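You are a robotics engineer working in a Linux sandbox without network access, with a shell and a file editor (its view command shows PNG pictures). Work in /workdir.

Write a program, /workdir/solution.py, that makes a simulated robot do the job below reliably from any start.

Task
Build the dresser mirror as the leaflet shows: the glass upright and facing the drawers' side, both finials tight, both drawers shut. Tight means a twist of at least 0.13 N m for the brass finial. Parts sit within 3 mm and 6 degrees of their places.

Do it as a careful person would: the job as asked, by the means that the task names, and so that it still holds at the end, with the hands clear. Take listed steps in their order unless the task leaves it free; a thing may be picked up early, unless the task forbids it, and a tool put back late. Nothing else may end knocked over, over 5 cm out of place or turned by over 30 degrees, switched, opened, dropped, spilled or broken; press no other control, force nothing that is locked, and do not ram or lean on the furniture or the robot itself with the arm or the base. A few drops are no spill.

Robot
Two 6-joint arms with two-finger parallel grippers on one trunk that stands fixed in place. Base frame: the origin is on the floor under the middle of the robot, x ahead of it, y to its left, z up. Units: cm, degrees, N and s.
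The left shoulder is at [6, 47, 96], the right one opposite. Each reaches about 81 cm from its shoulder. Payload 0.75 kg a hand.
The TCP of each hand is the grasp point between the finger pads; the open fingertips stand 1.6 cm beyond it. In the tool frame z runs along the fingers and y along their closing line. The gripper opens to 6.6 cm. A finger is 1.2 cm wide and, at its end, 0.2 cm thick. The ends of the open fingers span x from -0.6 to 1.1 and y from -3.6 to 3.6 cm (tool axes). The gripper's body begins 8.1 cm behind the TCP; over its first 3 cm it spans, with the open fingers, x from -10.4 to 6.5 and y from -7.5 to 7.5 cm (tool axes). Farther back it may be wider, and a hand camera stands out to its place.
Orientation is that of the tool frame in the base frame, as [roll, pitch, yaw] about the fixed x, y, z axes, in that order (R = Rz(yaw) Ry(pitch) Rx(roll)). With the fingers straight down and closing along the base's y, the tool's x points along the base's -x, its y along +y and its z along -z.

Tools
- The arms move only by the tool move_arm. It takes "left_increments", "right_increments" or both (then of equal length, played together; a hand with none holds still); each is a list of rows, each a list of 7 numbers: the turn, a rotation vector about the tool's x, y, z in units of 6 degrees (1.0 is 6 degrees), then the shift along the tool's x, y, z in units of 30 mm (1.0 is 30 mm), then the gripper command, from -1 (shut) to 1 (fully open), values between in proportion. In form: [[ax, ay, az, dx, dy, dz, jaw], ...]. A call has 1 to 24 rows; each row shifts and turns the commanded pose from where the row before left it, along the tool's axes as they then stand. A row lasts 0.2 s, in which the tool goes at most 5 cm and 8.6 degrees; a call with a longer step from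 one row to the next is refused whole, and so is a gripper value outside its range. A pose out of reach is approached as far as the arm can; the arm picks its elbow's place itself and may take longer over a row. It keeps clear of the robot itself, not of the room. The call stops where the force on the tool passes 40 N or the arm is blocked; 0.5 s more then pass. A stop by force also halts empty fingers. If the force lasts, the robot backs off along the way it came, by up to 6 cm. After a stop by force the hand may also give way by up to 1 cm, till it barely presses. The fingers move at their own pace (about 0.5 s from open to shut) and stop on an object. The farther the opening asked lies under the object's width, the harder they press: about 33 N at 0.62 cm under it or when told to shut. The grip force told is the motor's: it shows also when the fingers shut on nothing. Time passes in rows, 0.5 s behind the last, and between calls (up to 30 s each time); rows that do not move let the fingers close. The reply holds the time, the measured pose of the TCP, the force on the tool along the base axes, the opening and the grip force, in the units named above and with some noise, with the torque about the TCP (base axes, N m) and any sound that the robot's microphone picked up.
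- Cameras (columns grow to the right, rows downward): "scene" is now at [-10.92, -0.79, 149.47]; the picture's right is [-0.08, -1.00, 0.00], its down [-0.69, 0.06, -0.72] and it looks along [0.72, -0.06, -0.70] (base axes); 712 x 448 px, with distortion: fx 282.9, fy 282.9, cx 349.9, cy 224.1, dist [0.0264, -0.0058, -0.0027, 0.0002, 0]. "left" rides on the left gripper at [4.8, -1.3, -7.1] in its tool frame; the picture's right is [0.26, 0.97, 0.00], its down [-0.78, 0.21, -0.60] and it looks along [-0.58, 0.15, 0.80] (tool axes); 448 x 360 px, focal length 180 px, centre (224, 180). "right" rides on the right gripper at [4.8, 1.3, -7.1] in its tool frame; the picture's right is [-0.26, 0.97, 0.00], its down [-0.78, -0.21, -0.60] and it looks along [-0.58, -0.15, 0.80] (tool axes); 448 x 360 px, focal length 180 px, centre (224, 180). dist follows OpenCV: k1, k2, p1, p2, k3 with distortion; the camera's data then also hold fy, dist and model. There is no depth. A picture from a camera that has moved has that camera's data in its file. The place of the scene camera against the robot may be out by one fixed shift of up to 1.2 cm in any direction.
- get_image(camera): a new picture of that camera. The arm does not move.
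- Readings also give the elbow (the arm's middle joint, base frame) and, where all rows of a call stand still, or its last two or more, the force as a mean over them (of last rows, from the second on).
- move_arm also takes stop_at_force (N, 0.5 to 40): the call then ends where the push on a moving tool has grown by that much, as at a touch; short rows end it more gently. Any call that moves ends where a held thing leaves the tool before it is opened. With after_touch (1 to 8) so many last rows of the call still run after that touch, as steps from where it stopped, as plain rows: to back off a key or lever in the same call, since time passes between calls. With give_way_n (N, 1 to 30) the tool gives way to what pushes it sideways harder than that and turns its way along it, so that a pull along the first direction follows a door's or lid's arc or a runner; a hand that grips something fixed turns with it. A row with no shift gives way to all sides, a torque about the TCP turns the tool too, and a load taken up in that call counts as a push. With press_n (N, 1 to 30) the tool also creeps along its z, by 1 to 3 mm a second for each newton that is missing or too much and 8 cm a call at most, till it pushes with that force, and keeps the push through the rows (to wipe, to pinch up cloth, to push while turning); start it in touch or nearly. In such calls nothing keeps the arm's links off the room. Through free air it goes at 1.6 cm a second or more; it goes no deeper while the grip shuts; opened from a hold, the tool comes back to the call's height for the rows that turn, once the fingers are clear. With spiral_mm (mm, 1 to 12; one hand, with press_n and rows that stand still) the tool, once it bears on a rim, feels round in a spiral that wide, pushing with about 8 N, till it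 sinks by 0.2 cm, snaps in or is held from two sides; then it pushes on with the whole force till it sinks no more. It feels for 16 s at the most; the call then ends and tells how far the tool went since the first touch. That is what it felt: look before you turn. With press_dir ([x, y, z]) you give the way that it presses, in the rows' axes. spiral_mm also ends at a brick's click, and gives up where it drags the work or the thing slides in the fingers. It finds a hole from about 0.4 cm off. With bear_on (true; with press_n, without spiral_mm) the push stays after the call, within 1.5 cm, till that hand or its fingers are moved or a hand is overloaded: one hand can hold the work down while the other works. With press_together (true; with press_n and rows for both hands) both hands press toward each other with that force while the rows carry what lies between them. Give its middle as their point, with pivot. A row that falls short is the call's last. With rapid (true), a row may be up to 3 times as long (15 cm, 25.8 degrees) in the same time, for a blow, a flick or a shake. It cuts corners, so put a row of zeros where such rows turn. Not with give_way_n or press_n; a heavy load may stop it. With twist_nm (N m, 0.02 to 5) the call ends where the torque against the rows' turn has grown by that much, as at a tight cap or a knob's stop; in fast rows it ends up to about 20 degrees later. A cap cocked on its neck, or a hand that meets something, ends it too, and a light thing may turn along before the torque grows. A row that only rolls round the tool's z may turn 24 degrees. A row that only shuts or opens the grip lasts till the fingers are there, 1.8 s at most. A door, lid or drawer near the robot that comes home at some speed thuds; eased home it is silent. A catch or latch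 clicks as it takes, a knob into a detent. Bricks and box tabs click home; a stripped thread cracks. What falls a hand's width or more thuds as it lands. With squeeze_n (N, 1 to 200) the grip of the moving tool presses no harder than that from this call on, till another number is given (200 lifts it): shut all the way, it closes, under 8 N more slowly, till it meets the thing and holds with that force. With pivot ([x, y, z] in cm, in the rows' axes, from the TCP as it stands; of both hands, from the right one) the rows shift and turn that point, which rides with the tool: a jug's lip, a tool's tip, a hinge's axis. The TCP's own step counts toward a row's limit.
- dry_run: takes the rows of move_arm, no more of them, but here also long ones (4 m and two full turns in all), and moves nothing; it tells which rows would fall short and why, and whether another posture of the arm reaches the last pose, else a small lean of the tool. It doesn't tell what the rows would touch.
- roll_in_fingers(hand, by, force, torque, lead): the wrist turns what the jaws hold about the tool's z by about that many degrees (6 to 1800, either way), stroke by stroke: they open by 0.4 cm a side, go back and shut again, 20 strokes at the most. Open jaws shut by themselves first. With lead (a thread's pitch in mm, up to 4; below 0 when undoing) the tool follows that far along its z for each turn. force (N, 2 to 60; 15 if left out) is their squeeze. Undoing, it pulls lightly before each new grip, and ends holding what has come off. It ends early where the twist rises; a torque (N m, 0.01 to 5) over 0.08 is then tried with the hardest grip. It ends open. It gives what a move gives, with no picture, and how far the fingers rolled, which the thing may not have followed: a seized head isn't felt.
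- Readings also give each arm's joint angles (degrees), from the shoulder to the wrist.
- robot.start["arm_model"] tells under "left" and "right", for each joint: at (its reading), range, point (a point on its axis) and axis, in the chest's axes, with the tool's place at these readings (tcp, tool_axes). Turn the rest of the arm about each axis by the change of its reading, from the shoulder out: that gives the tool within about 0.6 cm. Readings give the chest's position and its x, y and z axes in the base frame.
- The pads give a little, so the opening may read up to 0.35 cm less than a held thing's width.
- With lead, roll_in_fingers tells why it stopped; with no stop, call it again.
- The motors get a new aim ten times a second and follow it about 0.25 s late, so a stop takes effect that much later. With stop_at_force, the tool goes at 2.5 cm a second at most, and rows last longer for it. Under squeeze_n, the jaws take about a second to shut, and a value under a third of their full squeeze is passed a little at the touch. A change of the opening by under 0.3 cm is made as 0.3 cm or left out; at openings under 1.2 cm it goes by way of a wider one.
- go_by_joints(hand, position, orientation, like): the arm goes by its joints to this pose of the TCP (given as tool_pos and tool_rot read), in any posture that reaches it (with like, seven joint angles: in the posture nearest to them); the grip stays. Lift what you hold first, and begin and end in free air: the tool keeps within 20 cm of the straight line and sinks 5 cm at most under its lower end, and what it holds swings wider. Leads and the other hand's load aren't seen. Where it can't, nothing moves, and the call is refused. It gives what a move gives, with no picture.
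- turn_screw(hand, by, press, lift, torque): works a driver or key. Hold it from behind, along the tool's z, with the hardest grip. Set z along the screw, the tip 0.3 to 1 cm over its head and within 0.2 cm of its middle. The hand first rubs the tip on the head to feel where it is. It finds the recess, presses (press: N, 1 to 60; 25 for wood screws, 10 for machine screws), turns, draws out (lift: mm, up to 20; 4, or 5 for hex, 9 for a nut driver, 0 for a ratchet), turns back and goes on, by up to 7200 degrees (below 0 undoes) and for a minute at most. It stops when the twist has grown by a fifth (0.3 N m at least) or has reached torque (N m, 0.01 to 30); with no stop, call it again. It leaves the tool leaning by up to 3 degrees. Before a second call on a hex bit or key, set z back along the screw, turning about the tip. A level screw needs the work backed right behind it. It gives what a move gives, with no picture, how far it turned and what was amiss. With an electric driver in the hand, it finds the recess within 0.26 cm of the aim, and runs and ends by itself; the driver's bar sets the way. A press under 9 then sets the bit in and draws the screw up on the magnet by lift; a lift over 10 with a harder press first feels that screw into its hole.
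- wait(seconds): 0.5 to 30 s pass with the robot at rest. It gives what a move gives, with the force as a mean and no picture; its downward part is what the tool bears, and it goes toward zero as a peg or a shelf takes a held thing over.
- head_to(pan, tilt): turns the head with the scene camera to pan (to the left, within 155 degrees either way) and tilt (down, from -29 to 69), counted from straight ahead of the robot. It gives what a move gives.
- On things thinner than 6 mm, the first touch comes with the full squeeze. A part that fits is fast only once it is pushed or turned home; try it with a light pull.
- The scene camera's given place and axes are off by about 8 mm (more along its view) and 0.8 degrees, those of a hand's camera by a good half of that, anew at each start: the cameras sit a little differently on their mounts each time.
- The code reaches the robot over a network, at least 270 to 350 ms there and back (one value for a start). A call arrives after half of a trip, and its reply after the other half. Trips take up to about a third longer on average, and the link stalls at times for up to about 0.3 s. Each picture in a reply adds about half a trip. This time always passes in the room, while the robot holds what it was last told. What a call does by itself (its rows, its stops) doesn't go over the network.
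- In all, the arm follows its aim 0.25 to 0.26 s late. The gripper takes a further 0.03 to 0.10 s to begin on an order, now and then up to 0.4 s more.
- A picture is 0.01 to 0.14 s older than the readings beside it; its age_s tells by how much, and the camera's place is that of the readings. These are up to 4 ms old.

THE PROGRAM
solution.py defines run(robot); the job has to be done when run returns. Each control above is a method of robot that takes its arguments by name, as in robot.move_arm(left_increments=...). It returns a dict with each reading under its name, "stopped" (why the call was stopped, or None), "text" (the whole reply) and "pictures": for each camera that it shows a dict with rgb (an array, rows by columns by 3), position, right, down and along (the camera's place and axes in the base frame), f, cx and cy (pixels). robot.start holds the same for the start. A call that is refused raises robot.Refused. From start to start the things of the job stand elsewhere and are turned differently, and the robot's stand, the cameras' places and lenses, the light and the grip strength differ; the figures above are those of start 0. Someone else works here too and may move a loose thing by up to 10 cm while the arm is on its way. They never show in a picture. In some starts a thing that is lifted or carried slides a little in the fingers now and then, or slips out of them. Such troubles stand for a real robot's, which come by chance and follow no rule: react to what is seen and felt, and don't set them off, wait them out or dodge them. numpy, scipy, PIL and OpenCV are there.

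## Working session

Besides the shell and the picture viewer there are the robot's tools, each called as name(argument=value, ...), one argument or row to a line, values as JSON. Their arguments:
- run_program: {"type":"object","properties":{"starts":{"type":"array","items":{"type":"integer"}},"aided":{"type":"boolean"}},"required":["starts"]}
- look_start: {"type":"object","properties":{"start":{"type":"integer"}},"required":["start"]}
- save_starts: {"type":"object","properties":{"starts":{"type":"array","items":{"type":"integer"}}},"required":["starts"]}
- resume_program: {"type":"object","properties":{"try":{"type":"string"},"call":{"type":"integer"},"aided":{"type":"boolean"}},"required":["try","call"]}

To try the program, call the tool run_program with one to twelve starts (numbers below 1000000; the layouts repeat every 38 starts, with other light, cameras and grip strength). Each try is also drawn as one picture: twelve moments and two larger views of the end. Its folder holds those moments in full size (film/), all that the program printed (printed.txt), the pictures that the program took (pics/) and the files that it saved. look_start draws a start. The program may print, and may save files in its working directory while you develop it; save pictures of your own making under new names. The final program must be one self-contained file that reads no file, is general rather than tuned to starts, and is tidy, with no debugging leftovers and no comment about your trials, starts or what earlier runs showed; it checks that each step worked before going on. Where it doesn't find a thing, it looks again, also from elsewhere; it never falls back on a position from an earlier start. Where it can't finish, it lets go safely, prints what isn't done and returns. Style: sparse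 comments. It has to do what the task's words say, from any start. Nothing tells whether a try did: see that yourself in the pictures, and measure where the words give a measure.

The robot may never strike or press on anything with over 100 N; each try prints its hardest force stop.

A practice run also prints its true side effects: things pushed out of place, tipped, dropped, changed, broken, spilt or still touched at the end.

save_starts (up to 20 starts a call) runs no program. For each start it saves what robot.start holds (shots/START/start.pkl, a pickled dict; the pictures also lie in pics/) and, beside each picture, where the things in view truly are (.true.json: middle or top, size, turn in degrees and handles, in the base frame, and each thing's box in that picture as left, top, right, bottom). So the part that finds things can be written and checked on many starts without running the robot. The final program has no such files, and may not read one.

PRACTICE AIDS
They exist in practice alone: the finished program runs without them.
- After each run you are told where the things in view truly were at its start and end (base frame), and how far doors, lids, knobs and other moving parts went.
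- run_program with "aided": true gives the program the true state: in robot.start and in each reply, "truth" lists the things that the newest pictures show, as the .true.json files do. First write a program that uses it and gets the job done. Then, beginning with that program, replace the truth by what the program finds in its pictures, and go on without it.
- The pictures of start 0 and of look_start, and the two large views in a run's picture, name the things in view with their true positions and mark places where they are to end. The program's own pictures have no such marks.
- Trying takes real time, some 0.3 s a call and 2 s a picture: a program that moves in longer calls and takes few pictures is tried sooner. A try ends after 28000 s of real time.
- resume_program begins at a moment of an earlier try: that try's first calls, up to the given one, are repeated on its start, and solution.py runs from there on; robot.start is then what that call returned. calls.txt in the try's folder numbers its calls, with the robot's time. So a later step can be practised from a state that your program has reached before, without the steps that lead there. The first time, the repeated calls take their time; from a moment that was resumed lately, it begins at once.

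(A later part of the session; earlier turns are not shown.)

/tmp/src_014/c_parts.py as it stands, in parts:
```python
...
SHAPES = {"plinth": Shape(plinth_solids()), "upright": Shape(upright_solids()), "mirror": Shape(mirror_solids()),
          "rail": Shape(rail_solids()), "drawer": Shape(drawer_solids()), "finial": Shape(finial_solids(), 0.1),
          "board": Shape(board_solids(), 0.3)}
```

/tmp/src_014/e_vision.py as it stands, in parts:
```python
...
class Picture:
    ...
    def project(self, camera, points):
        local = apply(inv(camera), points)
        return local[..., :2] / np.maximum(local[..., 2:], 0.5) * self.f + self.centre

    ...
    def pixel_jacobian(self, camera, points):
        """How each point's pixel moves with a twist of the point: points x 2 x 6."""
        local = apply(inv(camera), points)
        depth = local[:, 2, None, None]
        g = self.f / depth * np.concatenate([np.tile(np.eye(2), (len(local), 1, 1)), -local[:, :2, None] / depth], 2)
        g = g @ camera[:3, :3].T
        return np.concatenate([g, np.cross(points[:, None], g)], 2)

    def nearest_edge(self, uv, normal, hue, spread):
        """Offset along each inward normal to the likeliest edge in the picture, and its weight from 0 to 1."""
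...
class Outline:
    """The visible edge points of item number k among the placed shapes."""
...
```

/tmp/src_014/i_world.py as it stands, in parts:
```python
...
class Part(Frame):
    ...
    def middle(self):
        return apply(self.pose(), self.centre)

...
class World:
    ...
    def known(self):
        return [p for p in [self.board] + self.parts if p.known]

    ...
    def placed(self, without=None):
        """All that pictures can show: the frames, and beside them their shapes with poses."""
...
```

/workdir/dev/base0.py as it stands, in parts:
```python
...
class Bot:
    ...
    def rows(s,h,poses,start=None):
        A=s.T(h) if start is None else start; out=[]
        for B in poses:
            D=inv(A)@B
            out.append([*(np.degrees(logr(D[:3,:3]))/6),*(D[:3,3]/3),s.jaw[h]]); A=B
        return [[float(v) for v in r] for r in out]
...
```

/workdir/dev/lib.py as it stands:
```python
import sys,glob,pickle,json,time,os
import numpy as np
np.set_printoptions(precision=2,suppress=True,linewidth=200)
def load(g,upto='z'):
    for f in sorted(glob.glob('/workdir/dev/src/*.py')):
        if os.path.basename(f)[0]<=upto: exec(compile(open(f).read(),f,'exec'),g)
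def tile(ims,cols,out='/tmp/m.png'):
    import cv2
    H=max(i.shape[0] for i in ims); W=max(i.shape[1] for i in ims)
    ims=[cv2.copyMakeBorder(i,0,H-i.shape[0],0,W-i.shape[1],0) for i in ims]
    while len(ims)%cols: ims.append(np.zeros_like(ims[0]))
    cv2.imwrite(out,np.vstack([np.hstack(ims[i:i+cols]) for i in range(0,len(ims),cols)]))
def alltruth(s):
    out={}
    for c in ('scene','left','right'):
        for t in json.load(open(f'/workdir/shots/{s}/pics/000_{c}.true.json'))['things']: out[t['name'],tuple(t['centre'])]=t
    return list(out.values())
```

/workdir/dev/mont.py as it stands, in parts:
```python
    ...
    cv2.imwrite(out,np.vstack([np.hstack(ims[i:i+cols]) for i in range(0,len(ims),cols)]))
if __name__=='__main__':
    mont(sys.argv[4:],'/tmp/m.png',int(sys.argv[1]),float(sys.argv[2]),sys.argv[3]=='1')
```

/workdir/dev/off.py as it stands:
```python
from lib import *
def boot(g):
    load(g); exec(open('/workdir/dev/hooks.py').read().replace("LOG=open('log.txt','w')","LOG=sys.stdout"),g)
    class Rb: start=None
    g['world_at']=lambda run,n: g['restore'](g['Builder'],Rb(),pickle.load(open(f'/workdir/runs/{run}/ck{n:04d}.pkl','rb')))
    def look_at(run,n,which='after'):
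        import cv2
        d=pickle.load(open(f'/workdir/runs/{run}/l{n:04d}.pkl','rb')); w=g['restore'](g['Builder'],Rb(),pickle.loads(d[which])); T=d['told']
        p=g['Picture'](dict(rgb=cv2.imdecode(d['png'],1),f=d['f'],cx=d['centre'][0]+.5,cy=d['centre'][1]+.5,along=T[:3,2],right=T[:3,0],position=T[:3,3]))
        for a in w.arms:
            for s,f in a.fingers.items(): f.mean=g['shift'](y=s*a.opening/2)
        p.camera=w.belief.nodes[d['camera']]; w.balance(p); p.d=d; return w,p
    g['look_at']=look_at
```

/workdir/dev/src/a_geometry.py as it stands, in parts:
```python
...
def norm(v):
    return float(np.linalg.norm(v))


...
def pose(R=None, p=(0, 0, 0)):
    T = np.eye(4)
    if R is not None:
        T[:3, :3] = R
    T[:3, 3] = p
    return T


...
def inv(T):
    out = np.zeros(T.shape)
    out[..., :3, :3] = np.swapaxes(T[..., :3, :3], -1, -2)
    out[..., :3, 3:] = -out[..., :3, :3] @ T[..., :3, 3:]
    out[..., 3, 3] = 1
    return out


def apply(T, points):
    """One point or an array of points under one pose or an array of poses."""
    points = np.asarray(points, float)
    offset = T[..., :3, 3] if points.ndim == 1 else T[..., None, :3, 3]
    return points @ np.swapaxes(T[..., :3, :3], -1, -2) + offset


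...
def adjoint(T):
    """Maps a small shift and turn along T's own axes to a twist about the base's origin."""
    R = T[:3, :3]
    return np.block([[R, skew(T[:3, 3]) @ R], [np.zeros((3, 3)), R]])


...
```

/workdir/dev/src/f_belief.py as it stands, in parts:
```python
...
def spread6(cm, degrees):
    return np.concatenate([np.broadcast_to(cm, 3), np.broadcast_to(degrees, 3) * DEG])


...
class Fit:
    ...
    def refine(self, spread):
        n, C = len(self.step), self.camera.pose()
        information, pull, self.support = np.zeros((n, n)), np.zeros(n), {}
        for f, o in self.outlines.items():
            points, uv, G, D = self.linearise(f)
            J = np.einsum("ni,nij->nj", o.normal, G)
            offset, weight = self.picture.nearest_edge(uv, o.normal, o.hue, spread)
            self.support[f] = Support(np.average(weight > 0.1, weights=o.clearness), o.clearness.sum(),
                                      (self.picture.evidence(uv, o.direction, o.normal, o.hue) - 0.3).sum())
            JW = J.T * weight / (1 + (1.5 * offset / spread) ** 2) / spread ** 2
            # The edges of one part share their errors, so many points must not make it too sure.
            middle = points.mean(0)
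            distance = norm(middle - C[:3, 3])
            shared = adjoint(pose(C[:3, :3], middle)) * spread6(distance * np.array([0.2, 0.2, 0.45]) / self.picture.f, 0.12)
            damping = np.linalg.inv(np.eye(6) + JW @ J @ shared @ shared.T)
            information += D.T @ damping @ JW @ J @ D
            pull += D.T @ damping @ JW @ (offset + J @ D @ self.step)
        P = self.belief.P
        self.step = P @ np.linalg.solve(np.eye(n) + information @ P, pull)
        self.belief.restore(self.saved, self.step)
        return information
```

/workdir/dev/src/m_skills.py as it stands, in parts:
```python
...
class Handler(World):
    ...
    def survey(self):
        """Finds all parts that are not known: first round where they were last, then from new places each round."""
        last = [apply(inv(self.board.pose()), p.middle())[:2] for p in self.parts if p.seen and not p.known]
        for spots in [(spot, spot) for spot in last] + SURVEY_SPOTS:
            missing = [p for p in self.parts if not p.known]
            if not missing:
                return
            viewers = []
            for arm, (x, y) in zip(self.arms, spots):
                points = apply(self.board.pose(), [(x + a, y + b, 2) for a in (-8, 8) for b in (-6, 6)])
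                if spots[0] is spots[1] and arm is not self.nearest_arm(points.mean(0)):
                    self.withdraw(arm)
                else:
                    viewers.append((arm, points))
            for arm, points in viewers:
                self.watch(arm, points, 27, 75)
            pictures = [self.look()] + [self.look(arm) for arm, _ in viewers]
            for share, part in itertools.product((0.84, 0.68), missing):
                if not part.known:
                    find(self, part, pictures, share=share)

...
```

```bash
cd /workdir/dev; ./lg 017_start1 311 420 "  mv \|look" 220 | sed 's/\[\([0-9. -]*\)\]/\1/g' | cut -c1-170
```

```text
315 finial -0.04  0.18  0.91 -0.33 -0.67 -0.36
317 open q6 -149.9 at  39.59  -9.39 101.76 M [-0.22, 0.12, 0.02] F  9.5 12.5  3.4 w 4.59 0.0 [([38.6, -0.1, 77.8], -91.0), ([39.6, -8.9, 100.8], -82.0)]
318 shut 12 q6 -150.1 at  39.57  -9.44 101.81 M [0.0, 0.15, 0.0] F 3.8 4.5 0.2 w 2.29 9.8 [([38.6, -0.1, 77.8], -91.0), ([39.6, -8.9, 100.9], -82.0)]
319 roll q6 -120.3 at  39.59  -9.43 101.96 M [0.09, -0.03, 0.08] F -0.9 -1.  -0.4 w 2.29 10.4 [([38.6, -0.1, 77.8], -91.0), ([39.7, -8.9, 101.0], -112.0)]
320 roll q6 -90.2 at  39.63  -9.42 101.98 M [-0.22, 0.28, 0.06] F  8.1 10.1  2.8 w 2.29 10.3 [([38.6, -0.1, 77.8], -91.0), ([39.7, -8.9, 101.0], -142.0)]
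321 roll q6 -60.5 at  39.65  -9.45 101.98 M [0.11, -0.13, 0.03] F -3.6 -5.  -2.2 w 2.29 10.3 [([38.6, -0.1, 77.8], -91.0), ([39.7, -9.0, 101.0], -172.0)]
322 roll q6 -30.7 at  39.66  -9.46 102.01 M [-0.01, -0.13, 0.0] F  2.5  3.8 -2.8 w 2.29 10.2 [([38.6, -0.1, 77.8], -91.0), ([39.7, -9.0, 101.1], 159.0)]
323 roll q6 -0.6 at  39.66  -9.51 102.   M [-0.05, -0.05, 0.05] F  3.2  2.8 -2.3 w 2.29 10.5 [([38.6, -0.1, 77.8], -91.0), ([39.7, -9.0, 101.0], 128.0)]
324 roll q6 29.6 at  39.69  -9.52 102.04 M [0.01, -0.02, 0.04] F -1.4 -1.3 -5.4 w 2.29 9.9 [([38.6, -0.1, 77.8], -91.0), ([39.7, -9.0, 101.1], 98.0)]
325 roll q6 59.4 at  39.68  -9.52 102.05 M [-0.19, 0.09, 0.07] F  6.1  5.4 -0.4 w 2.29 10.2 [([38.6, -0.1, 77.8], -91.0), ([39.7, -9.0, 101.1], 69.0)]
326 roll q6 89.4 at  39.67  -9.55 101.93 M [0.01, -0.04, 0.05] F  3.4  4.8 -2.6 w 2.29 9.8 [([38.6, -0.1, 77.8], -91.0), ([39.7, -9.0, 101.0], 39.0)]
327 roll q6 119.7 at  39.64  -9.57 101.94 M [0.17, -0.22, 0.0] F -3.6 -4.2 -7.9 w 2.29 9.9 [([38.6, -0.1, 77.8], -91.0), ([39.7, -9.0, 101.0], 8.0)]
328 roll q6 149.7 at  39.62  -9.56 101.98 M [0.03, -0.09, 0.05] F -1.9 -1.8 -5.7 w 2.29 10.5 [([38.6, -0.1, 77.8], -91.0), ([39.7, -9.0, 101.0], -22.0)]
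329 opened q6 149.8 at  39.64  -9.53 102.08 M [0.1, -0.16, 0.0] F -2.3 -3.  -4.3 w 4.62 0.1 [([38.6, -0.1, 77.8], -91.0), ([39.6, -8.9, 100.8], -21.0)]
334 finial  0.    0.2   0.85 -0.46 -0.52 -0.49
336 open q6 -150.2 at  39.73  -9.57 101.57 M [-0.12, 0.22, 0.05] F 8.8 9.5 3.6 w 4.62 0.1 [([38.6, -0.1, 77.8], -91.0), ([39.6, -8.9, 100.8], -21.0)]
337 shut 12 q6 -150.0 at  39.6   -9.63 101.54 M [-0.03, 0.16, 0.02] F  4.4  5.2 -0.7 w 2.33 9.6 [([38.6, -0.1, 77.8], -91.0), ([39.6, -9.1, 100.8], -21.0)]
338 roll q6 -120.1 at  39.56  -9.55 101.57 M [0.0, 0.11, 0.06] F 3.7 4.4 0.3 w 2.29 10.9 [([38.6, -0.1, 77.8], -91.0), ([39.6, -9.0, 100.9], -51.0)]
339 roll q6 -90.2 at  39.53  -9.55 101.6  M [0.14, 0.03, 0.02] F  4.1  2.7 -0.9 w 2.29 11.0 [([38.6, -0.1, 77.8], -91.0), ([39.5, -9.0, 100.9], -80.0)]
340 roll q6 -60.2 at  39.56  -9.57 101.62 M [-0.13, 0.25, 0.07] F 6.8 6.7 0.7 w 2.29 11.1 [([38.6, -0.1, 77.8], -91.0), ([39.6, -9.0, 100.9], -110.0)]
341 roll q6 -30.6 at  39.55  -9.58 101.48 M [0.08, -0.02, 0.04] F  2.2  1.6 -0.4 w 2.29 11.1 [([38.6, -0.1, 77.8], -91.0), ([39.6, -9.0, 100.8], -140.0)]
342 roll q6 -0.5 at  39.52  -9.57 101.51 M [0.08, 0.1, 0.07] F 2.4 4.3 0.1 w 2.29 10.4 [([38.6, -0.1, 77.8], -91.0), ([39.6, -9.0, 100.8], -170.0)]
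343 roll q6 29.6 at  39.45  -9.56 101.55 M [0.09, 0.07, 0.04] F -0.3  0.3  0.1 w 2.29 10.5 [([38.6, -0.1, 77.8], -91.0), ([39.5, -9.0, 100.8], 160.0)]
344 roll q6 59.4 at  39.49  -9.54 101.59 M [0.04, 0.13, 0.03] F 2.  2.1 0.3 w 2.29 11.3 [([38.6, -0.1, 77.8], -91.0), ([39.6, -9.0, 100.8], 130.0)]
345 roll q6 89.5 at  39.51  -9.56 101.6  M [-0.01, 0.06, 0.05] F  3.7  4.7 -0.6 w 2.29 10.9 [([38.6, -0.1, 77.8], -91.0), ([39.5, -9.1, 100.9], 100.0)]
346 roll q6 119.4 at  39.51  -9.58 101.64 M [0.12, -0.09, 0.05] F -2.3 -2.2 -0.5 w 2.29 10.7 [([38.6, -0.1, 77.8], -91.0), ([39.5, -9.1, 100.9], 70.0)]
347 roll q6 149.4 at  39.49  -9.57 101.7  M [0.12, -0.08, 0.03] F -1.4 -1.1 -0.2 w 2.29 10.9 [([38.6, -0.1, 77.8], -91.0), ([39.5, -9.1, 100.9], 41.0)]
348 opened q6 149.6 at  39.58  -9.56 101.72 M [-0.11, 0.17, 0.08] F 7.1 7.7 2.  w 4.62 0.1 [([38.6, -0.1, 77.8], -91.0), ([39.6, -8.9, 100.7], 42.0)]
353 finial  0.04  0.2   0.78 -0.57 -0.57 -0.5 
355 open q6 -150.1 at  39.62  -9.57 101.59 M [-0.13, 0.18, 0.0] F 11.1 11.9  4.  w 4.62 0.0 [([38.6, -0.1, 77.8], -91.0), ([39.6, -8.9, 100.7], 42.0)]
356 shut 12 q6 -150.1 at  39.58  -9.6  101.65 M [0.1, -0.2, 0.01] F 0.6 0.9 1.  w 2.33 10.2 [([38.6, -0.1, 77.8], -91.0), ([39.6, -9.1, 100.7], 42.0)]
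357 roll q6 -120.2 at  39.55  -9.6  101.7  M [0.15, -0.22, 0.02] F -3.1 -1.9 -1.6 w 2.33 9.8 [([38.6, -0.1, 77.8], -91.0), ([39.6, -9.1, 100.8], 12.0)]
358 roll q6 -90.3 at  39.54  -9.6  101.74 M [0.09, 0.05, 0.04] F -0.6 -0.5  0.7 w 2.33 10.1 [([38.6, -0.1, 77.8], -91.0), ([39.5, -9.1, 100.8], -18.0)]
359 roll q6 -60.4 at  39.51  -9.6  101.6  M [-0.04, 0.04, 0.03] F  3.   2.3 -0.5 w 2.33 10.1 [([38.6, -0.1, 77.8], -91.0), ([39.5, -9.1, 100.7], -48.0)]
360 roll q6 -30.4 at  39.48  -9.65 101.74 M [0.08, 0.05, 0.05] F -0.7 -0.8  0.1 w 2.33 10.4 [([38.6, -0.1, 77.8], -91.0), ([39.5, -9.1, 100.8], -78.0)]
361 roll q6 -0.3 at  39.48  -9.64 101.78 M [0.05, -0.02, 0.01] F -0.5  0.9  0.1 w 2.33 10.3 [([38.6, -0.1, 77.8], -91.0), ([39.5, -9.1, 100.9], -108.0)]
362 roll q6 29.7 at  39.47  -9.64 101.82 M [0.16, -0.19, 0.02] F -4.  -5.5 -8.8 w 2.33 10.3 [([38.6, -0.1, 77.8], -91.0), ([39.5, -9.1, 100.9], -138.0)]
363 roll q6 59.6 at  39.47  -9.62 101.85 M [-0.23, 0.13, 0.06] F 6.9 8.4 1.8 w 2.33 9.6 [([38.6, -0.1, 77.8], -91.0), ([39.5, -9.1, 100.9], -168.0)]
364 roll q6 89.6 at  39.48  -9.61 101.82 M [-0.25, 0.23, 0.06] F 7.6 9.3 3.1 w 2.33 10.5 [([38.6, -0.1, 77.8], -91.0), ([39.5, -9.1, 100.9], 162.0)]
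365 roll q6 119.6 at  39.47  -9.61 101.84 M [-0.02, 0.08, 0.05] F  1.2  1.7 -4.1 w 2.33 10.3 [([38.6, -0.1, 77.8], -91.0), ([39.5, -9.1, 100.9], 132.0)]
366 roll q6 149.7 at  39.47  -9.57 101.84 M [-0.17, 0.23, 0.01] F  4.9  6.  -0.1 w 2.33 10.3 [([38.6, -0.1, 77.8], -91.0), ([39.5, -9.1, 100.9], 102.0)]
367 opened q6 149.7 at  39.45  -9.55 101.87 M [-0.12, 0.04, 0.02] F 4.7 5.5 0.7 w 4.62 0.1 [([38.6, -0.1, 77.8], -91.0), ([39.6, -8.9, 100.6], 103.0)]
372 finial  0.03  0.19  0.75 -1.03 -0.43 -0.81
374 open q6 -150.1 at  39.68  -9.5  101.57 M [-0.14, 0.2, -0.01] F 10.2 11.1  4.4 w 4.62 0.1 [([38.6, -0.1, 77.8], -91.0), ([39.6, -8.9, 100.6], 103.0)]
375 shut 12 q6 -149.5 at  39.59  -9.47 101.56 M [0.03, 0.16, 0.02] F  5.   5.1 -0.3 w 2.33 10.2 [([38.6, -0.1, 77.8], -91.0), ([39.6, -9.0, 100.6], 103.0)]
376 roll q6 -119.7 at  39.56  -9.45 101.54 M [0.24, -0.18, 0.08] F -0.7 -0.1 -1.7 w 2.33 10.0 [([38.6, -0.1, 77.8], -91.0), ([39.6, -8.9, 100.6], 73.0)]
377 roll q6 -90.0 at  39.47  -9.46 101.63 M [0.31, -0.15, 0.03] F -2.6 -4.8 -8.6 w 2.33 10.2 [([38.6, -0.1, 77.8], -91.0), ([39.5, -8.9, 100.7], 43.0)]
378 roll q6 -60.0 at  39.51  -9.46 101.55 M [0.22, -0.02, 0.04] F 1.5 0.5 1.5 w 2.33 10.3 [([38.6, -0.1, 77.8], -91.0), ([39.5, -8.9, 100.6], 13.0)]
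379 roll q6 -30.2 at  39.43  -9.5  101.55 M [0.27, -0.14, 0.04] F -2.2 -4.8 -1.9 w 2.33 10.0 [([38.6, -0.1, 77.8], -91.0), ([39.4, -9.0, 100.6], -16.0)]
380 roll q6 0.1 at  39.39  -9.51 101.65 M [0.13, 0.11, 0.07] F 0.8 0.9 0.5 w 2.33 10.3 [([38.6, -0.1, 77.8], -91.0), ([39.4, -9.0, 100.7], -47.0)]
381 roll q6 29.7 at  39.42  -9.46 101.55 M [-0.22, 0.15, 0.03] F  9.1 10.4  0.5 w 2.33 10.0 [([38.6, -0.1, 77.8], -91.0), ([39.5, -8.9, 100.6], -76.0)]
382 roll q6 60.0 at  39.39  -9.48 101.63 M [0.19, -0.1, 0.05] F  0.3  0.7 -0.2 w 2.33 10.0 [([38.6, -0.1, 77.8], -91.0), ([39.4, -9.0, 100.7], -107.0)]
383 roll q6 89.6 at  39.42  -9.53 101.74 M [0.1, 0.1, 0.03] F  0.1  0.3 -4.5 w 2.33 10.2 [([38.6, -0.1, 77.8], -91.0), ([39.4, -9.0, 100.8], -136.0)]
384 roll q6 119.8 at  39.42  -9.52 101.7  M [0.26, -0.24, 0.03] F -3.1 -4.3 -9.1 w 2.33 9.9 [([38.6, -0.1, 77.8], -91.0), ([39.4, -9.0, 100.7], -167.0)]
385 roll q6 150.0 at  39.39  -9.51 101.85 M [-0.01, 0.08, 0.05] F  1.6  1.5 -3.7 w 2.33 10.4 [([38.6, -0.1, 77.8], -91.0), ([39.4, -9.0, 100.9], 163.0)]
386 opened q6 150.0 at  39.44  -9.48 101.87 M [-0.18, 0.21, -0.01] F 5.1 5.9 1.1 w 4.62 0.0 [([38.6, -0.1, 77.8], -91.0), ([39.6, -8.9, 100.5], 164.0)]
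391 finial  0.01  0.18  0.6  -0.85 -0.64 -0.69
393 open q6 -150.2 at  39.64  -9.43 101.47 M [-0.18, 0.07, -0.03] F 10.8 11.   4.1 w 4.62 0.1 [([38.6, -0.1, 77.8], -91.0), ([39.6, -8.9, 100.5], 164.0)]
394 shut 12 q6 -150.1 at  39.55  -9.43 101.47 M [-0.07, 0.15, 0.02] F 8.4 9.4 1.4 w 2.29 10.5 [([38.6, -0.1, 77.8], -91.0), ([39.6, -8.9, 100.5], 164.0)]
395 roll q6 -120.4 at  39.57  -9.43 101.46 M [0.26, -0.18, 0.0] F 0.  1.1 0.1 w 2.29 10.7 [([38.6, -0.1, 77.8], -91.0), ([39.6, -8.9, 100.5], 135.0)]
396 roll q6 -90.6 at  39.56  -9.45 101.66 M [0.19, -0.16, 0.01] F -2.9 -3.5 -7.3 w 2.29 10.4 [([38.6, -0.1, 77.8], -91.0), ([39.6, -8.9, 100.7], 105.0)]
397 roll q6 -60.7 at  39.55  -9.48 101.71 M [0.22, -0.29, 0.03] F -4.3 -5.3 -8.1 w 2.29 10.9 [([38.6, -0.1, 77.8], -91.0), ([39.6, -8.9, 100.8], 75.0)]
398 roll q6 -30.6 at  39.51  -9.5  101.6  M [0.17, -0.25, 0.01] F -4.2 -4.9 -8.  w 2.29 10.4 [([38.6, -0.1, 77.8], -91.0), ([39.6, -8.9, 100.7], 45.0)]
399 roll q6 -0.5 at  39.49  -9.51 101.6  M [0.16, -0.21, 0.02] F -0.3 -1.3 -6.3 w 2.29 10.9 [([38.6, -0.1, 77.8], -91.0), ([39.5, -8.9, 100.7], 15.0)]
400 roll q6 29.7 at  39.47  -9.49 101.63 M [0.18, -0.07, 0.04] F -0.8 -1.  -7.2 w 2.29 10.8 [([38.6, -0.1, 77.8], -91.0), ([39.5, -8.9, 100.7], -15.0)]
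401 roll q6 59.5 at  39.45  -9.47 101.7  M [0.07, -0.04, 0.02] F -0.1 -1.3 -7.1 w 2.29 10.5 [([38.6, -0.1, 77.8], -91.0), ([39.5, -9.0, 100.8], -45.0)]
402 roll q6 89.5 at  39.45  -9.43 101.74 M [-0.03, 0.2, 0.06] F -0.6 -1.1 -5.1 w 2.29 10.5 [([38.6, -0.1, 77.8], -91.0), ([39.5, -8.9, 100.8], -75.0)]
403 roll q6 119.6 at  39.51  -9.38 101.67 M [0.01, -0.04, 0.04] F  5.7  7.2 -1.  w 2.29 10.7 [([38.6, -0.1, 77.8], -91.0), ([39.5, -8.9, 100.7], -105.0)]
404 roll q6 149.5 at  39.5   -9.41 101.68 M [0.02, -0.01, 0.03] F  2.2  2.4 -3.2 w 2.29 11.2 [([38.6, -0.1, 77.8], -91.0), ([39.5, -8.9, 100.7], -135.0)]
405 opened q6 149.5 at  39.49  -9.39 101.72 M [0.03, -0.08, -0.01] F  2.1  2.6 -1.1 w 4.62 0.0 [([38.6, -0.1, 77.8], -91.0), ([39.6, -8.9, 100.4], -134.0)]
410 finial -0.02  0.2   0.51 -0.93 -0.85 -0.61
412 open q6 -150.0 at  39.58  -9.37 101.19 M [-0.16, 0.07, 0.02] F 6.5 6.  0.1 w 4.62 0.1 [([38.6, -0.1, 77.8], -91.0), ([39.6, -8.9, 100.4], -134.0)]
413 shut 12 q6 -149.9 at  39.5   -9.35 101.19 M [-0.12, 0.18, 0.05] F 9.7 8.9 1.1 w 2.33 10.1 [([38.6, -0.1, 77.8], -91.0), ([39.5, -8.9, 100.4], -134.0)]
414 roll q6 -120.1 at  39.45  -9.41 101.24 M [0.21, -0.16, 0.02] F -3.5 -4.3 -8.9 w 2.33 10.3 [([38.6, -0.1, 77.8], -91.0), ([39.5, -8.9, 100.5], -163.0)]
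415 roll q6 -90.3 at  39.47  -9.36 101.34 M [0.11, -0.05, 0.03] F -0.7 -1.7 -0.3 w 2.33 10.4 [([38.6, -0.1, 77.8], -91.0), ([39.5, -8.9, 100.5], 167.0)]
416 roll q6 -60.0 at  39.48  -9.37 101.4  M [0.14, -0.08, 0.04] F -3.  -4.1 -1.5 w 2.33 9.9 [([38.6, -0.1, 77.8], -91.0), ([39.5, -8.9, 100.6], 137.0)]
417 roll q6 -29.9 at  39.45  -9.36 101.47 M [0.14, -0.2, 0.04] F -2.9 -3.8 -8.1 w 2.33 10.3 [([38.6, -0.1, 77.8], -91.0), ([39.5, -8.9, 100.6], 107.0)]
418 roll q6 -0.2 at  39.44  -9.37 101.5  M [0.13, -0.17, 0.0] F -3.1 -3.8 -7.6 w 2.33 9.9 [([38.6, -0.1, 77.8], -91.0), ([39.5, -8.9, 100.7], 78.0)]
419 roll q6 29.8 at  39.41  -9.38 101.62 M [0.04, -0.13, 0.01] F -2.8 -4.2 -6.7 w 2.29 9.7 [([38.6, -0.1, 77.8], -91.0), ([39.4, -8.9, 100.8], 48.0)]
420 roll q6 59.8 at  39.43  -9.35 101.65 M [-0.21, 0.07, 0.02] F  2.5  1.9 -1.6 w 2.33 10.5 [([38.6, -0.1, 77.8], -91.0), ([39.4, -8.8, 100.8], 18.0)]
```

```bash
cd /workdir/dev; ./lg 017_start1 424 470 "  mv \|look" 220 | sed 's/\[\([0-9. -]*\)\]/\1/g; s/(38.6, -0.1, 77.8, -91.0), //; s/([^()]*77.8[^()]*), //' | cut -c1-150 | awk 'NR%1==0' | head -48; grep -n "CHECK\|TROUB" ../runs/017_start1/log.txt | tail
```

```text
424 opened q6 149.9 at  39.46  -9.32 101.8  M [0.2, -0.09, 0.01] F -3.3 -4.1 -5.  w 4.62 0.0 [([39.6, -8.9, 100.3], -69.0)]
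429 finial -0.04  0.2   0.45 -1.05 -0.91 -0.71
431 open q6 -149.9 at  39.73  -9.41 101.17 M [-0.21, 0.14, 0.01] F 10.8 12.3  4.3 w 4.62 0.1 [([39.6, -8.9, 100.3], -69.0)]
432 shut 12 q6 -149.9 at  39.57  -9.32 101.21 M [-0.08, 0.2, 0.05] F 9.8 9.9 2.2 w 2.33 10.2 [([39.6, -8.8, 100.4], -69.0)]
433 roll q6 -120.0 at  39.56  -9.34 101.27 M [-0.26, 0.16, 0.03] F  7.9  8.7 -0.1 w 2.33 9.7 [([39.5, -8.8, 100.4], -99.0)]
434 roll q6 -90.4 at  39.59  -9.37 101.31 M [0.26, -0.19, 0.03] F -0.1 -1.6 -2.  w 2.33 10.0 [([39.6, -8.8, 100.4], -128.0)]
435 roll q6 -60.2 at  39.56  -9.42 101.36 M [0.08, -0.03, 0.06] F  0.7  0.  -0.5 w 2.33 10.3 [([39.6, -8.9, 100.5], -159.0)]
436 roll q6 -30.0 at  39.56  -9.39 101.35 M [0.17, -0.16, 0.04] F -0.2 -1.3 -1.1 w 2.33 10.3 [([39.6, -8.8, 100.4], 171.0)]
437 roll q6 -0.2 at  39.55  -9.38 101.38 M [0.12, -0.12, 0.05] F  0.9  0.5 -0.4 w 2.33 10.6 [([39.6, -8.8, 100.5], 142.0)]
438 roll q6 29.9 at  39.54  -9.39 101.41 M [0.17, -0.22, 0.05] F -0.4 -1.   0.1 w 2.33 10.2 [([39.6, -8.9, 100.5], 112.0)]
439 roll q6 59.9 at  39.57  -9.39 101.47 M [0.15, -0.23, 0.02] F -3.8 -3.9 -8.3 w 2.33 10.4 [([39.6, -8.9, 100.5], 82.0)]
440 roll q6 89.8 at  39.57  -9.39 101.51 M [0.03, -0.12, 0.04] F  1.7  1.2 -4.5 w 2.33 9.8 [([39.6, -8.9, 100.6], 52.0)]
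441 roll q6 120.0 at  39.57  -9.39 101.52 M [-0.04, -0.02, 0.05] F  0.4  1.7 -5.1 w 2.33 10.0 [([39.6, -8.9, 100.6], 22.0)]
442 roll q6 149.9 at  39.58  -9.37 101.53 M [-0.08, 0.0, 0.06] F  5.   5.  -0.4 w 2.33 10.3 [([39.6, -8.9, 100.6], -8.0)]
443 opened q6 149.9 at  39.54  -9.35 101.53 M [-0.15, 0.04, 0.0] F 5.1 5.9 1.7 w 4.62 0.1 [([39.6, -8.9, 100.3], -7.0)]
448 finial -0.    0.2   0.38 -0.82 -0.68 -0.47
450 open q6 -150.2 at  39.59  -9.39 101.38 M [-0.2, 0.11, -0.02] F  8.  10.3  2.9 w 4.62 0.0 [([39.6, -8.9, 100.3], -7.0)]
451 shut 12 q6 -150.2 at  39.61  -9.43 101.47 M [0.12, -0.2, -0.05] F -0.5 -0.8 -0.9 w 2.33 10.7 [([39.6, -8.9, 100.3], -7.0)]
452 roll q6 -120.3 at  39.65  -9.46 101.49 M [-0.02, -0.04, 0.01] F 3.9 4.4 0.2 w 2.33 9.6 [([39.6, -8.9, 100.3], -37.0)]
453 roll q6 -90.5 at  39.65  -9.48 101.43 M [0.02, -0.09, 0.06] F 4.6 4.6 0.2 w 2.33 10.6 [([39.6, -8.9, 100.3], -67.0)]
454 roll q6 -60.8 at  39.63  -9.5  101.46 M [0.13, -0.18, 0.11] F -1.1 -1.3 -1.3 w 2.33 10.4 [([39.6, -8.9, 100.3], -96.0)]
455 roll q6 -30.5 at  39.56  -9.43 101.48 M [0.16, -0.21, 0.14] F  1.4  2.  -0.6 w 2.33 10.5 [([39.6, -8.9, 100.3], -101.0)]
456 roll q6 -0.5 at  39.56  -9.43 101.5  M [0.15, -0.17, 0.07] F -2.3 -2.8 -2.2 w 2.33 10.4 [([39.6, -8.9, 100.3], -101.0)]
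457 roll q6 29.2 at  39.5   -9.49 101.53 M [-0.06, 0.04, 0.14] F  4.   4.3 -0.1 w 2.33 10.4 [([39.7, -8.9, 100.3], -102.0)]
458 roll q6 59.2 at  39.45  -9.45 101.55 M [-0.04, -0.01, 0.13] F  1.   1.5 -0.4 w 2.33 10.0 [([39.8, -9.0, 100.3], -102.0)]
459 roll q6 89.7 at  39.44  -9.38 101.61 M [-0.25, 0.23, 0.09] F 6.8 9.3 4.7 w 1.96 10.6 [([40.2, -9.5, 100.3], -101.0)]
460 move_arm  | stopped in row 5 (right hand): the held thing left the tool; the commanded pose is now the measured one 
460 Traceback (most recent call last):
460 CHECKPOINT end
460 cpu 10.653697484999999
242:[460] CHECKPOINT end
```

```bash
cd /workdir/dev; ls ../runs/016_start1/pics | wc -l; ls ../runs/016_start1/l0*.pkl | wc -l; ls ../runs/*/l0*.pkl | wc -l; cat > cal.py <<'E'
import sys; sys.path.insert(0,'/workdir/dev')
from off import *
boot(globals())
from scipy.spatial import cKDTree
from multiprocessing import Pool
def faces(kind):
    sh=SHAPES[kind]; ids={}; rows=[]
    for k,s in enumerate(sh.solids):
        n=len(s.corners)//2
        def fid(f):
            key=(k,'side' if n>=12 and f<n and kind not in('mirror','rail') or (n in(12,) and f<n) else 'arc' if n==13 and f in range(1,11) else tuple(np.round(s.normals[f],1)+0))
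            return ids.setdefault(key,(len(ids),s.offsets[f]))[0]
        for p,q,f,g in s.edges:
            m=max(1,round(norm(q-p)/(0.1 if kind=='finial' else .3 if kind=='board' else .2)+0.013)); rows+=[(fid(f),fid(g))]*m
    return ids,np.array(rows),cKDTree(sh.points)
FA={k:faces(k) for k in SHAPES}
def one(f):
    run,n=f.split('/')[-2],int(f[-8:-4]); out=[]
    try: w,p=look_at(run,n)
    except Exception as e: return out
    if p.camera is w.head: return out
    for part in w.known():
        s=p.d['support'].get(w.belief.nodes.index(part))
        if not s or s[0]<.6 or s[1]<50 or norm(part.middle()-p.camera.pose()[:3,3])>(45 if part.kind=='board' else 30): continue
        frames,items=w.placed(); C=p.camera.pose(); T=part.pose(); ids,rows,tree=FA[part.kind]; sh=part.shape
        o=Outline(p,C,items,frames.index(part)); i=tree.query(o.points)[1]; pts=apply(T,o.points)
        G=p.pixel_jacobian(C,pts); J=np.einsum('ni,nij->nj',o.normal,G)
        off,wt=p.nearest_edge(p.project(C,pts),o.normal,o.hue,1.2)
        M=np.stack([sh.face_a[i],sh.face_b[i],sh.tangents[i]],1); smooth=~sh.sharp[i]
        M[smooth,1]=np.cross(M[smooth,0],M[smooth,2]); Mi=np.linalg.inv(M); A=np.zeros((len(i),len(ids)))
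        g=J[:,:3]@T[:3,:3]
        np.add.at(A,(np.arange(len(i)),rows[i,0]),np.einsum('ni,ni->n',g,Mi[:,:,0])); np.add.at(A,(np.arange(len(i)),rows[i,1]),np.einsum('ni,ni->n',g,Mi[:,:,1])*~smooth)
        N=np.column_stack([J@adjoint(pose(None,pts.mean(0)))*spread6(.12,.7),.3*(o.clearness==1)])
        out.append((part.kind,A.astype('f4'),N,off,wt,i,norm(part.middle()-C[:3,3]),f,s[0]))
    return out
if __name__=='__main__':
    fs=sorted(sum([glob.glob(f'/workdir/runs/{r}*/l0*.pkl') for r in sys.argv[2:]],[]))[::int(sys.argv[1])]
    data=sum(Pool(2).map(one,fs,8),[])
    for kind in SHAPES:
        D=[d for d in data if d[0]==kind]; ids=FA[kind][0]; n=len(ids); x=np.zeros(n)
        if not D: continue
        zs=[np.zeros(7)]*len(D)
        for it in range(4):
            H=np.eye(n)/.1**2; b=np.zeros(n); Ws=[]
            for (k,A,N,off,wt,*_),z in zip(D,zs):
                W=wt/(1+((off-A@x-N@z)/(1.5 if it==0 else .6))**2)/2**2; Ws.append(W)
                K=np.linalg.inv(np.eye(7)+N.T*W@N); AW=A.T*W; B=AW@N
                H+=(AW@A-B@K@B.T)/3; b+=(AW@off-B@K@(N.T*W@off))/3
            x=np.linalg.solve(H,b); zs=[np.linalg.solve(np.eye(7)+d[2].T*W@d[2],d[2].T*W@(d[3]-d[1]@x)) for d,W in zip(D,Ws)]
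        sd=np.sqrt(np.diag(np.linalg.inv(H))); print('==',kind,len(D),'dil %.2f'%(.3*np.mean([z[6] for z in zs])),'support %.2f'%np.mean([d[8] for d in D]))
        last=None; line=''
        for (k,nm),(j,o) in ids.items():
            if sd[j]<.05 and abs(x[j])>.025:
                nm=nm if isinstance(nm,str) else ''.join((('-' if v<0 else '+')+a) for v,a in zip(nm,'xyz') if abs(v)>.5)
                line+=(f' |{k}:' if k!=last else '')+f' {nm}{o:.2f}{x[j]:+.2f}'; last=k
        print(line)
        cnt=np.zeros(len(FA[kind][1])); good=cnt.copy()
        for d in D: np.add.at(cnt,d[5],1); np.add.at(good,d[5],d[4]>.1)
        names={j:(k,nm if isinstance(nm,str) else ''.join((('-' if v<0 else '+')+a) for v,a in zip(nm,'xyz') if abs(v)>.5)) for (k,nm),(j,o) in ids.items()}; e={}
        for r,c,g in zip(FA[kind][1],cnt,good): e[tuple(r)]=e.get(tuple(r),0)+np.array([c,g])
        print('  missing:',[(names[r[0]][0],names[r[0]][1]+'/'+names[r[1]][1],int(v[0]),round(v[1]/v[0],2)) for r,v in sorted(e.items(),key=lambda t:t[1][1]-t[1][0])[:7]],int(cnt.sum()))
E
time OMP_NUM_THREADS=1 python3 cal.py 1 014 015 016 017
```

```text
294
141
684
== plinth 271 dil 0.01 support 0.92
 |0: -z-0.16-0.04 |2: -z-1.33-0.04 -x6.47+0.03 |4: -x-0.55+0.03 +y-5.19-0.03
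  missing: [(0, '+x/+z', 7338, np.float64(0.92)), (0, '+x/-z', 2810, np.float64(0.89)), (0, '-x/-z', 2009, np.float64(0.85)), (0, '-y/-x', 1473, np.float64(0.86)), (0, '-y/-z', 1919, np.float64(0.91)), (0, '-x/+z', 7130, np.float64(0.98)), (0, '+y/+z', 14208, np.float64(0.99))] 73095
== upright 544 dil 0.01 support 0.92
 |0: -x1.10-0.04 |2: -x-0.52+0.05 |4: +z0.00-0.05 |5: -z-16.50-0.06
  missing: [(0, '-y/-x', 7591, np.float64(0.93)), (2, '+x/+y', 7463, np.float64(0.96)), (3, '+x/-y', 9462, np.float64(0.97)), (2, '+y/-x', 4382, np.float64(0.95)), (0, '-x/+y', 5725, np.float64(0.96)), (1, '+x/+z', 944, np.float64(0.8)), (1, '-x/+y', 5468, np.float64(0.97))] 123404
== mirror 124 dil -0.01 support 0.90
 |0: -z-11.95-0.03 |1: +z1.26-0.03 |2: -y0.10+0.03 |4: -y0.70-0.03 +x-6.02+0.04 -x7.19+0.03 |6: -y0.70-0.03 -x-6.02-0.06 +z13.18-0.05
  missing: [(4, '-y/+x', 1798, np.float64(0.78)), (0, '-z/-y', 3157, np.float64(0.93)), (1, '+y/-z', 428, np.float64(0.64)), (1, '+y/+z', 926, np.float64(0.85)), (6, '-y/-x', 1520, np.float64(0.93)), (3, '-x/+y', 207, np.float64(0.56)), (3, '+y/-z', 420, np.float64(0.85))] 34470
== rail 189 dil -0.00 support 0.95
 |0: -z0.00-0.06 |1: -x+z4.35+0.05 -x4.91+0.04 arc4.01-0.04 -z-1.05-0.08 |2: +z1.10+0.03 |3: +z1.10+0.04
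  missing: [(1, 'arc/arc', 650, np.float64(0.57)), (0, '+y/-z', 4804, np.float64(0.96)), (1, 'arc/-y', 4949, np.float64(0.97)), (1, '-x+z/-x', 521, np.float64(0.76)), (1, '-x+z/+y', 794, np.float64(0.88)), (0, '-y/+z', 8306, np.float64(0.99)), (1, 'arc/+y', 4843, np.float64(0.98))] 46120
== drawer 78 dil 0.00 support 0.81
 |0: -y0.60+0.03 -x3.20-0.04 -z0.00-0.06 +z3.60-0.03 |1: -z0.00+0.04 |2: +z3.10+0.03 |3: -z0.00+0.04 |7: side1.31+0.03
  missing: [(3, '+x/+z', 1889, np.float64(0.86)), (4, '-x/+z', 1803, np.float64(0.9)), (4, '+x/+z', 1849, np.float64(0.94)), (0, '+y/+x', 223, np.float64(0.51)), (4, '-y/-x', 236, np.float64(0.59)), (3, '-x/+z', 2044, np.float64(0.96)), (0, '-x/+y', 470, np.float64(0.86))] 16050
== finial 111 dil 0.01 support 0.88
 |1: +z0.70-0.06 |2: -z-0.70+0.03 +z1.55+0.03 |6: +z3.50+0.03
  missing: [(4, 'side/-z', 1799, np.float64(0.92)), (3, 'side/+z', 1581, np.float64(0.91)), (1, 'side/+z', 511, np.float64(0.73)), (0, 'side/-z', 2270, np.float64(0.95)), (2, 'side/-z', 314, np.float64(0.7)), (6, 'side/+z', 696, np.float64(0.95)), (2, 'side/side', 997, np.float64(0.97))] 14429
== board 538 dil -0.01 support 0.94
 |0: -x37.00+0.03 |1: -x29.50+0.05 -z0.00-0.06 +z0.80-0.03 +x-28.50-0.03 |2: -z0.00-0.07 +z0.80-0.04 |3: -z0.00-0.07 |4: -y-12.25-0.06 +y13.46+0.05 |5: -z0.00-0.09 |6: -y-12.25-0.06 |7: -z0.00-0.04 +z1.00+0.06
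  missing: [(0, '+y/+z', 20635, np.float64(0.97)), (0, '-y/+z', 20649, np.float64(0.99)), (2, '+y/+z', 301, np.float64(0.21)), (2, '+x/+z', 3277, np.float64(0.93)), (2, '-x/+z', 3480, np.float64(0.94)), (1, '+x/-z', 1927, np.float64(0.92)), (3, '+y/+z', 787, np.float64(0.83))] 90878
real	0m18.152s
user	0m32.875s
sys	0m0.984s
```

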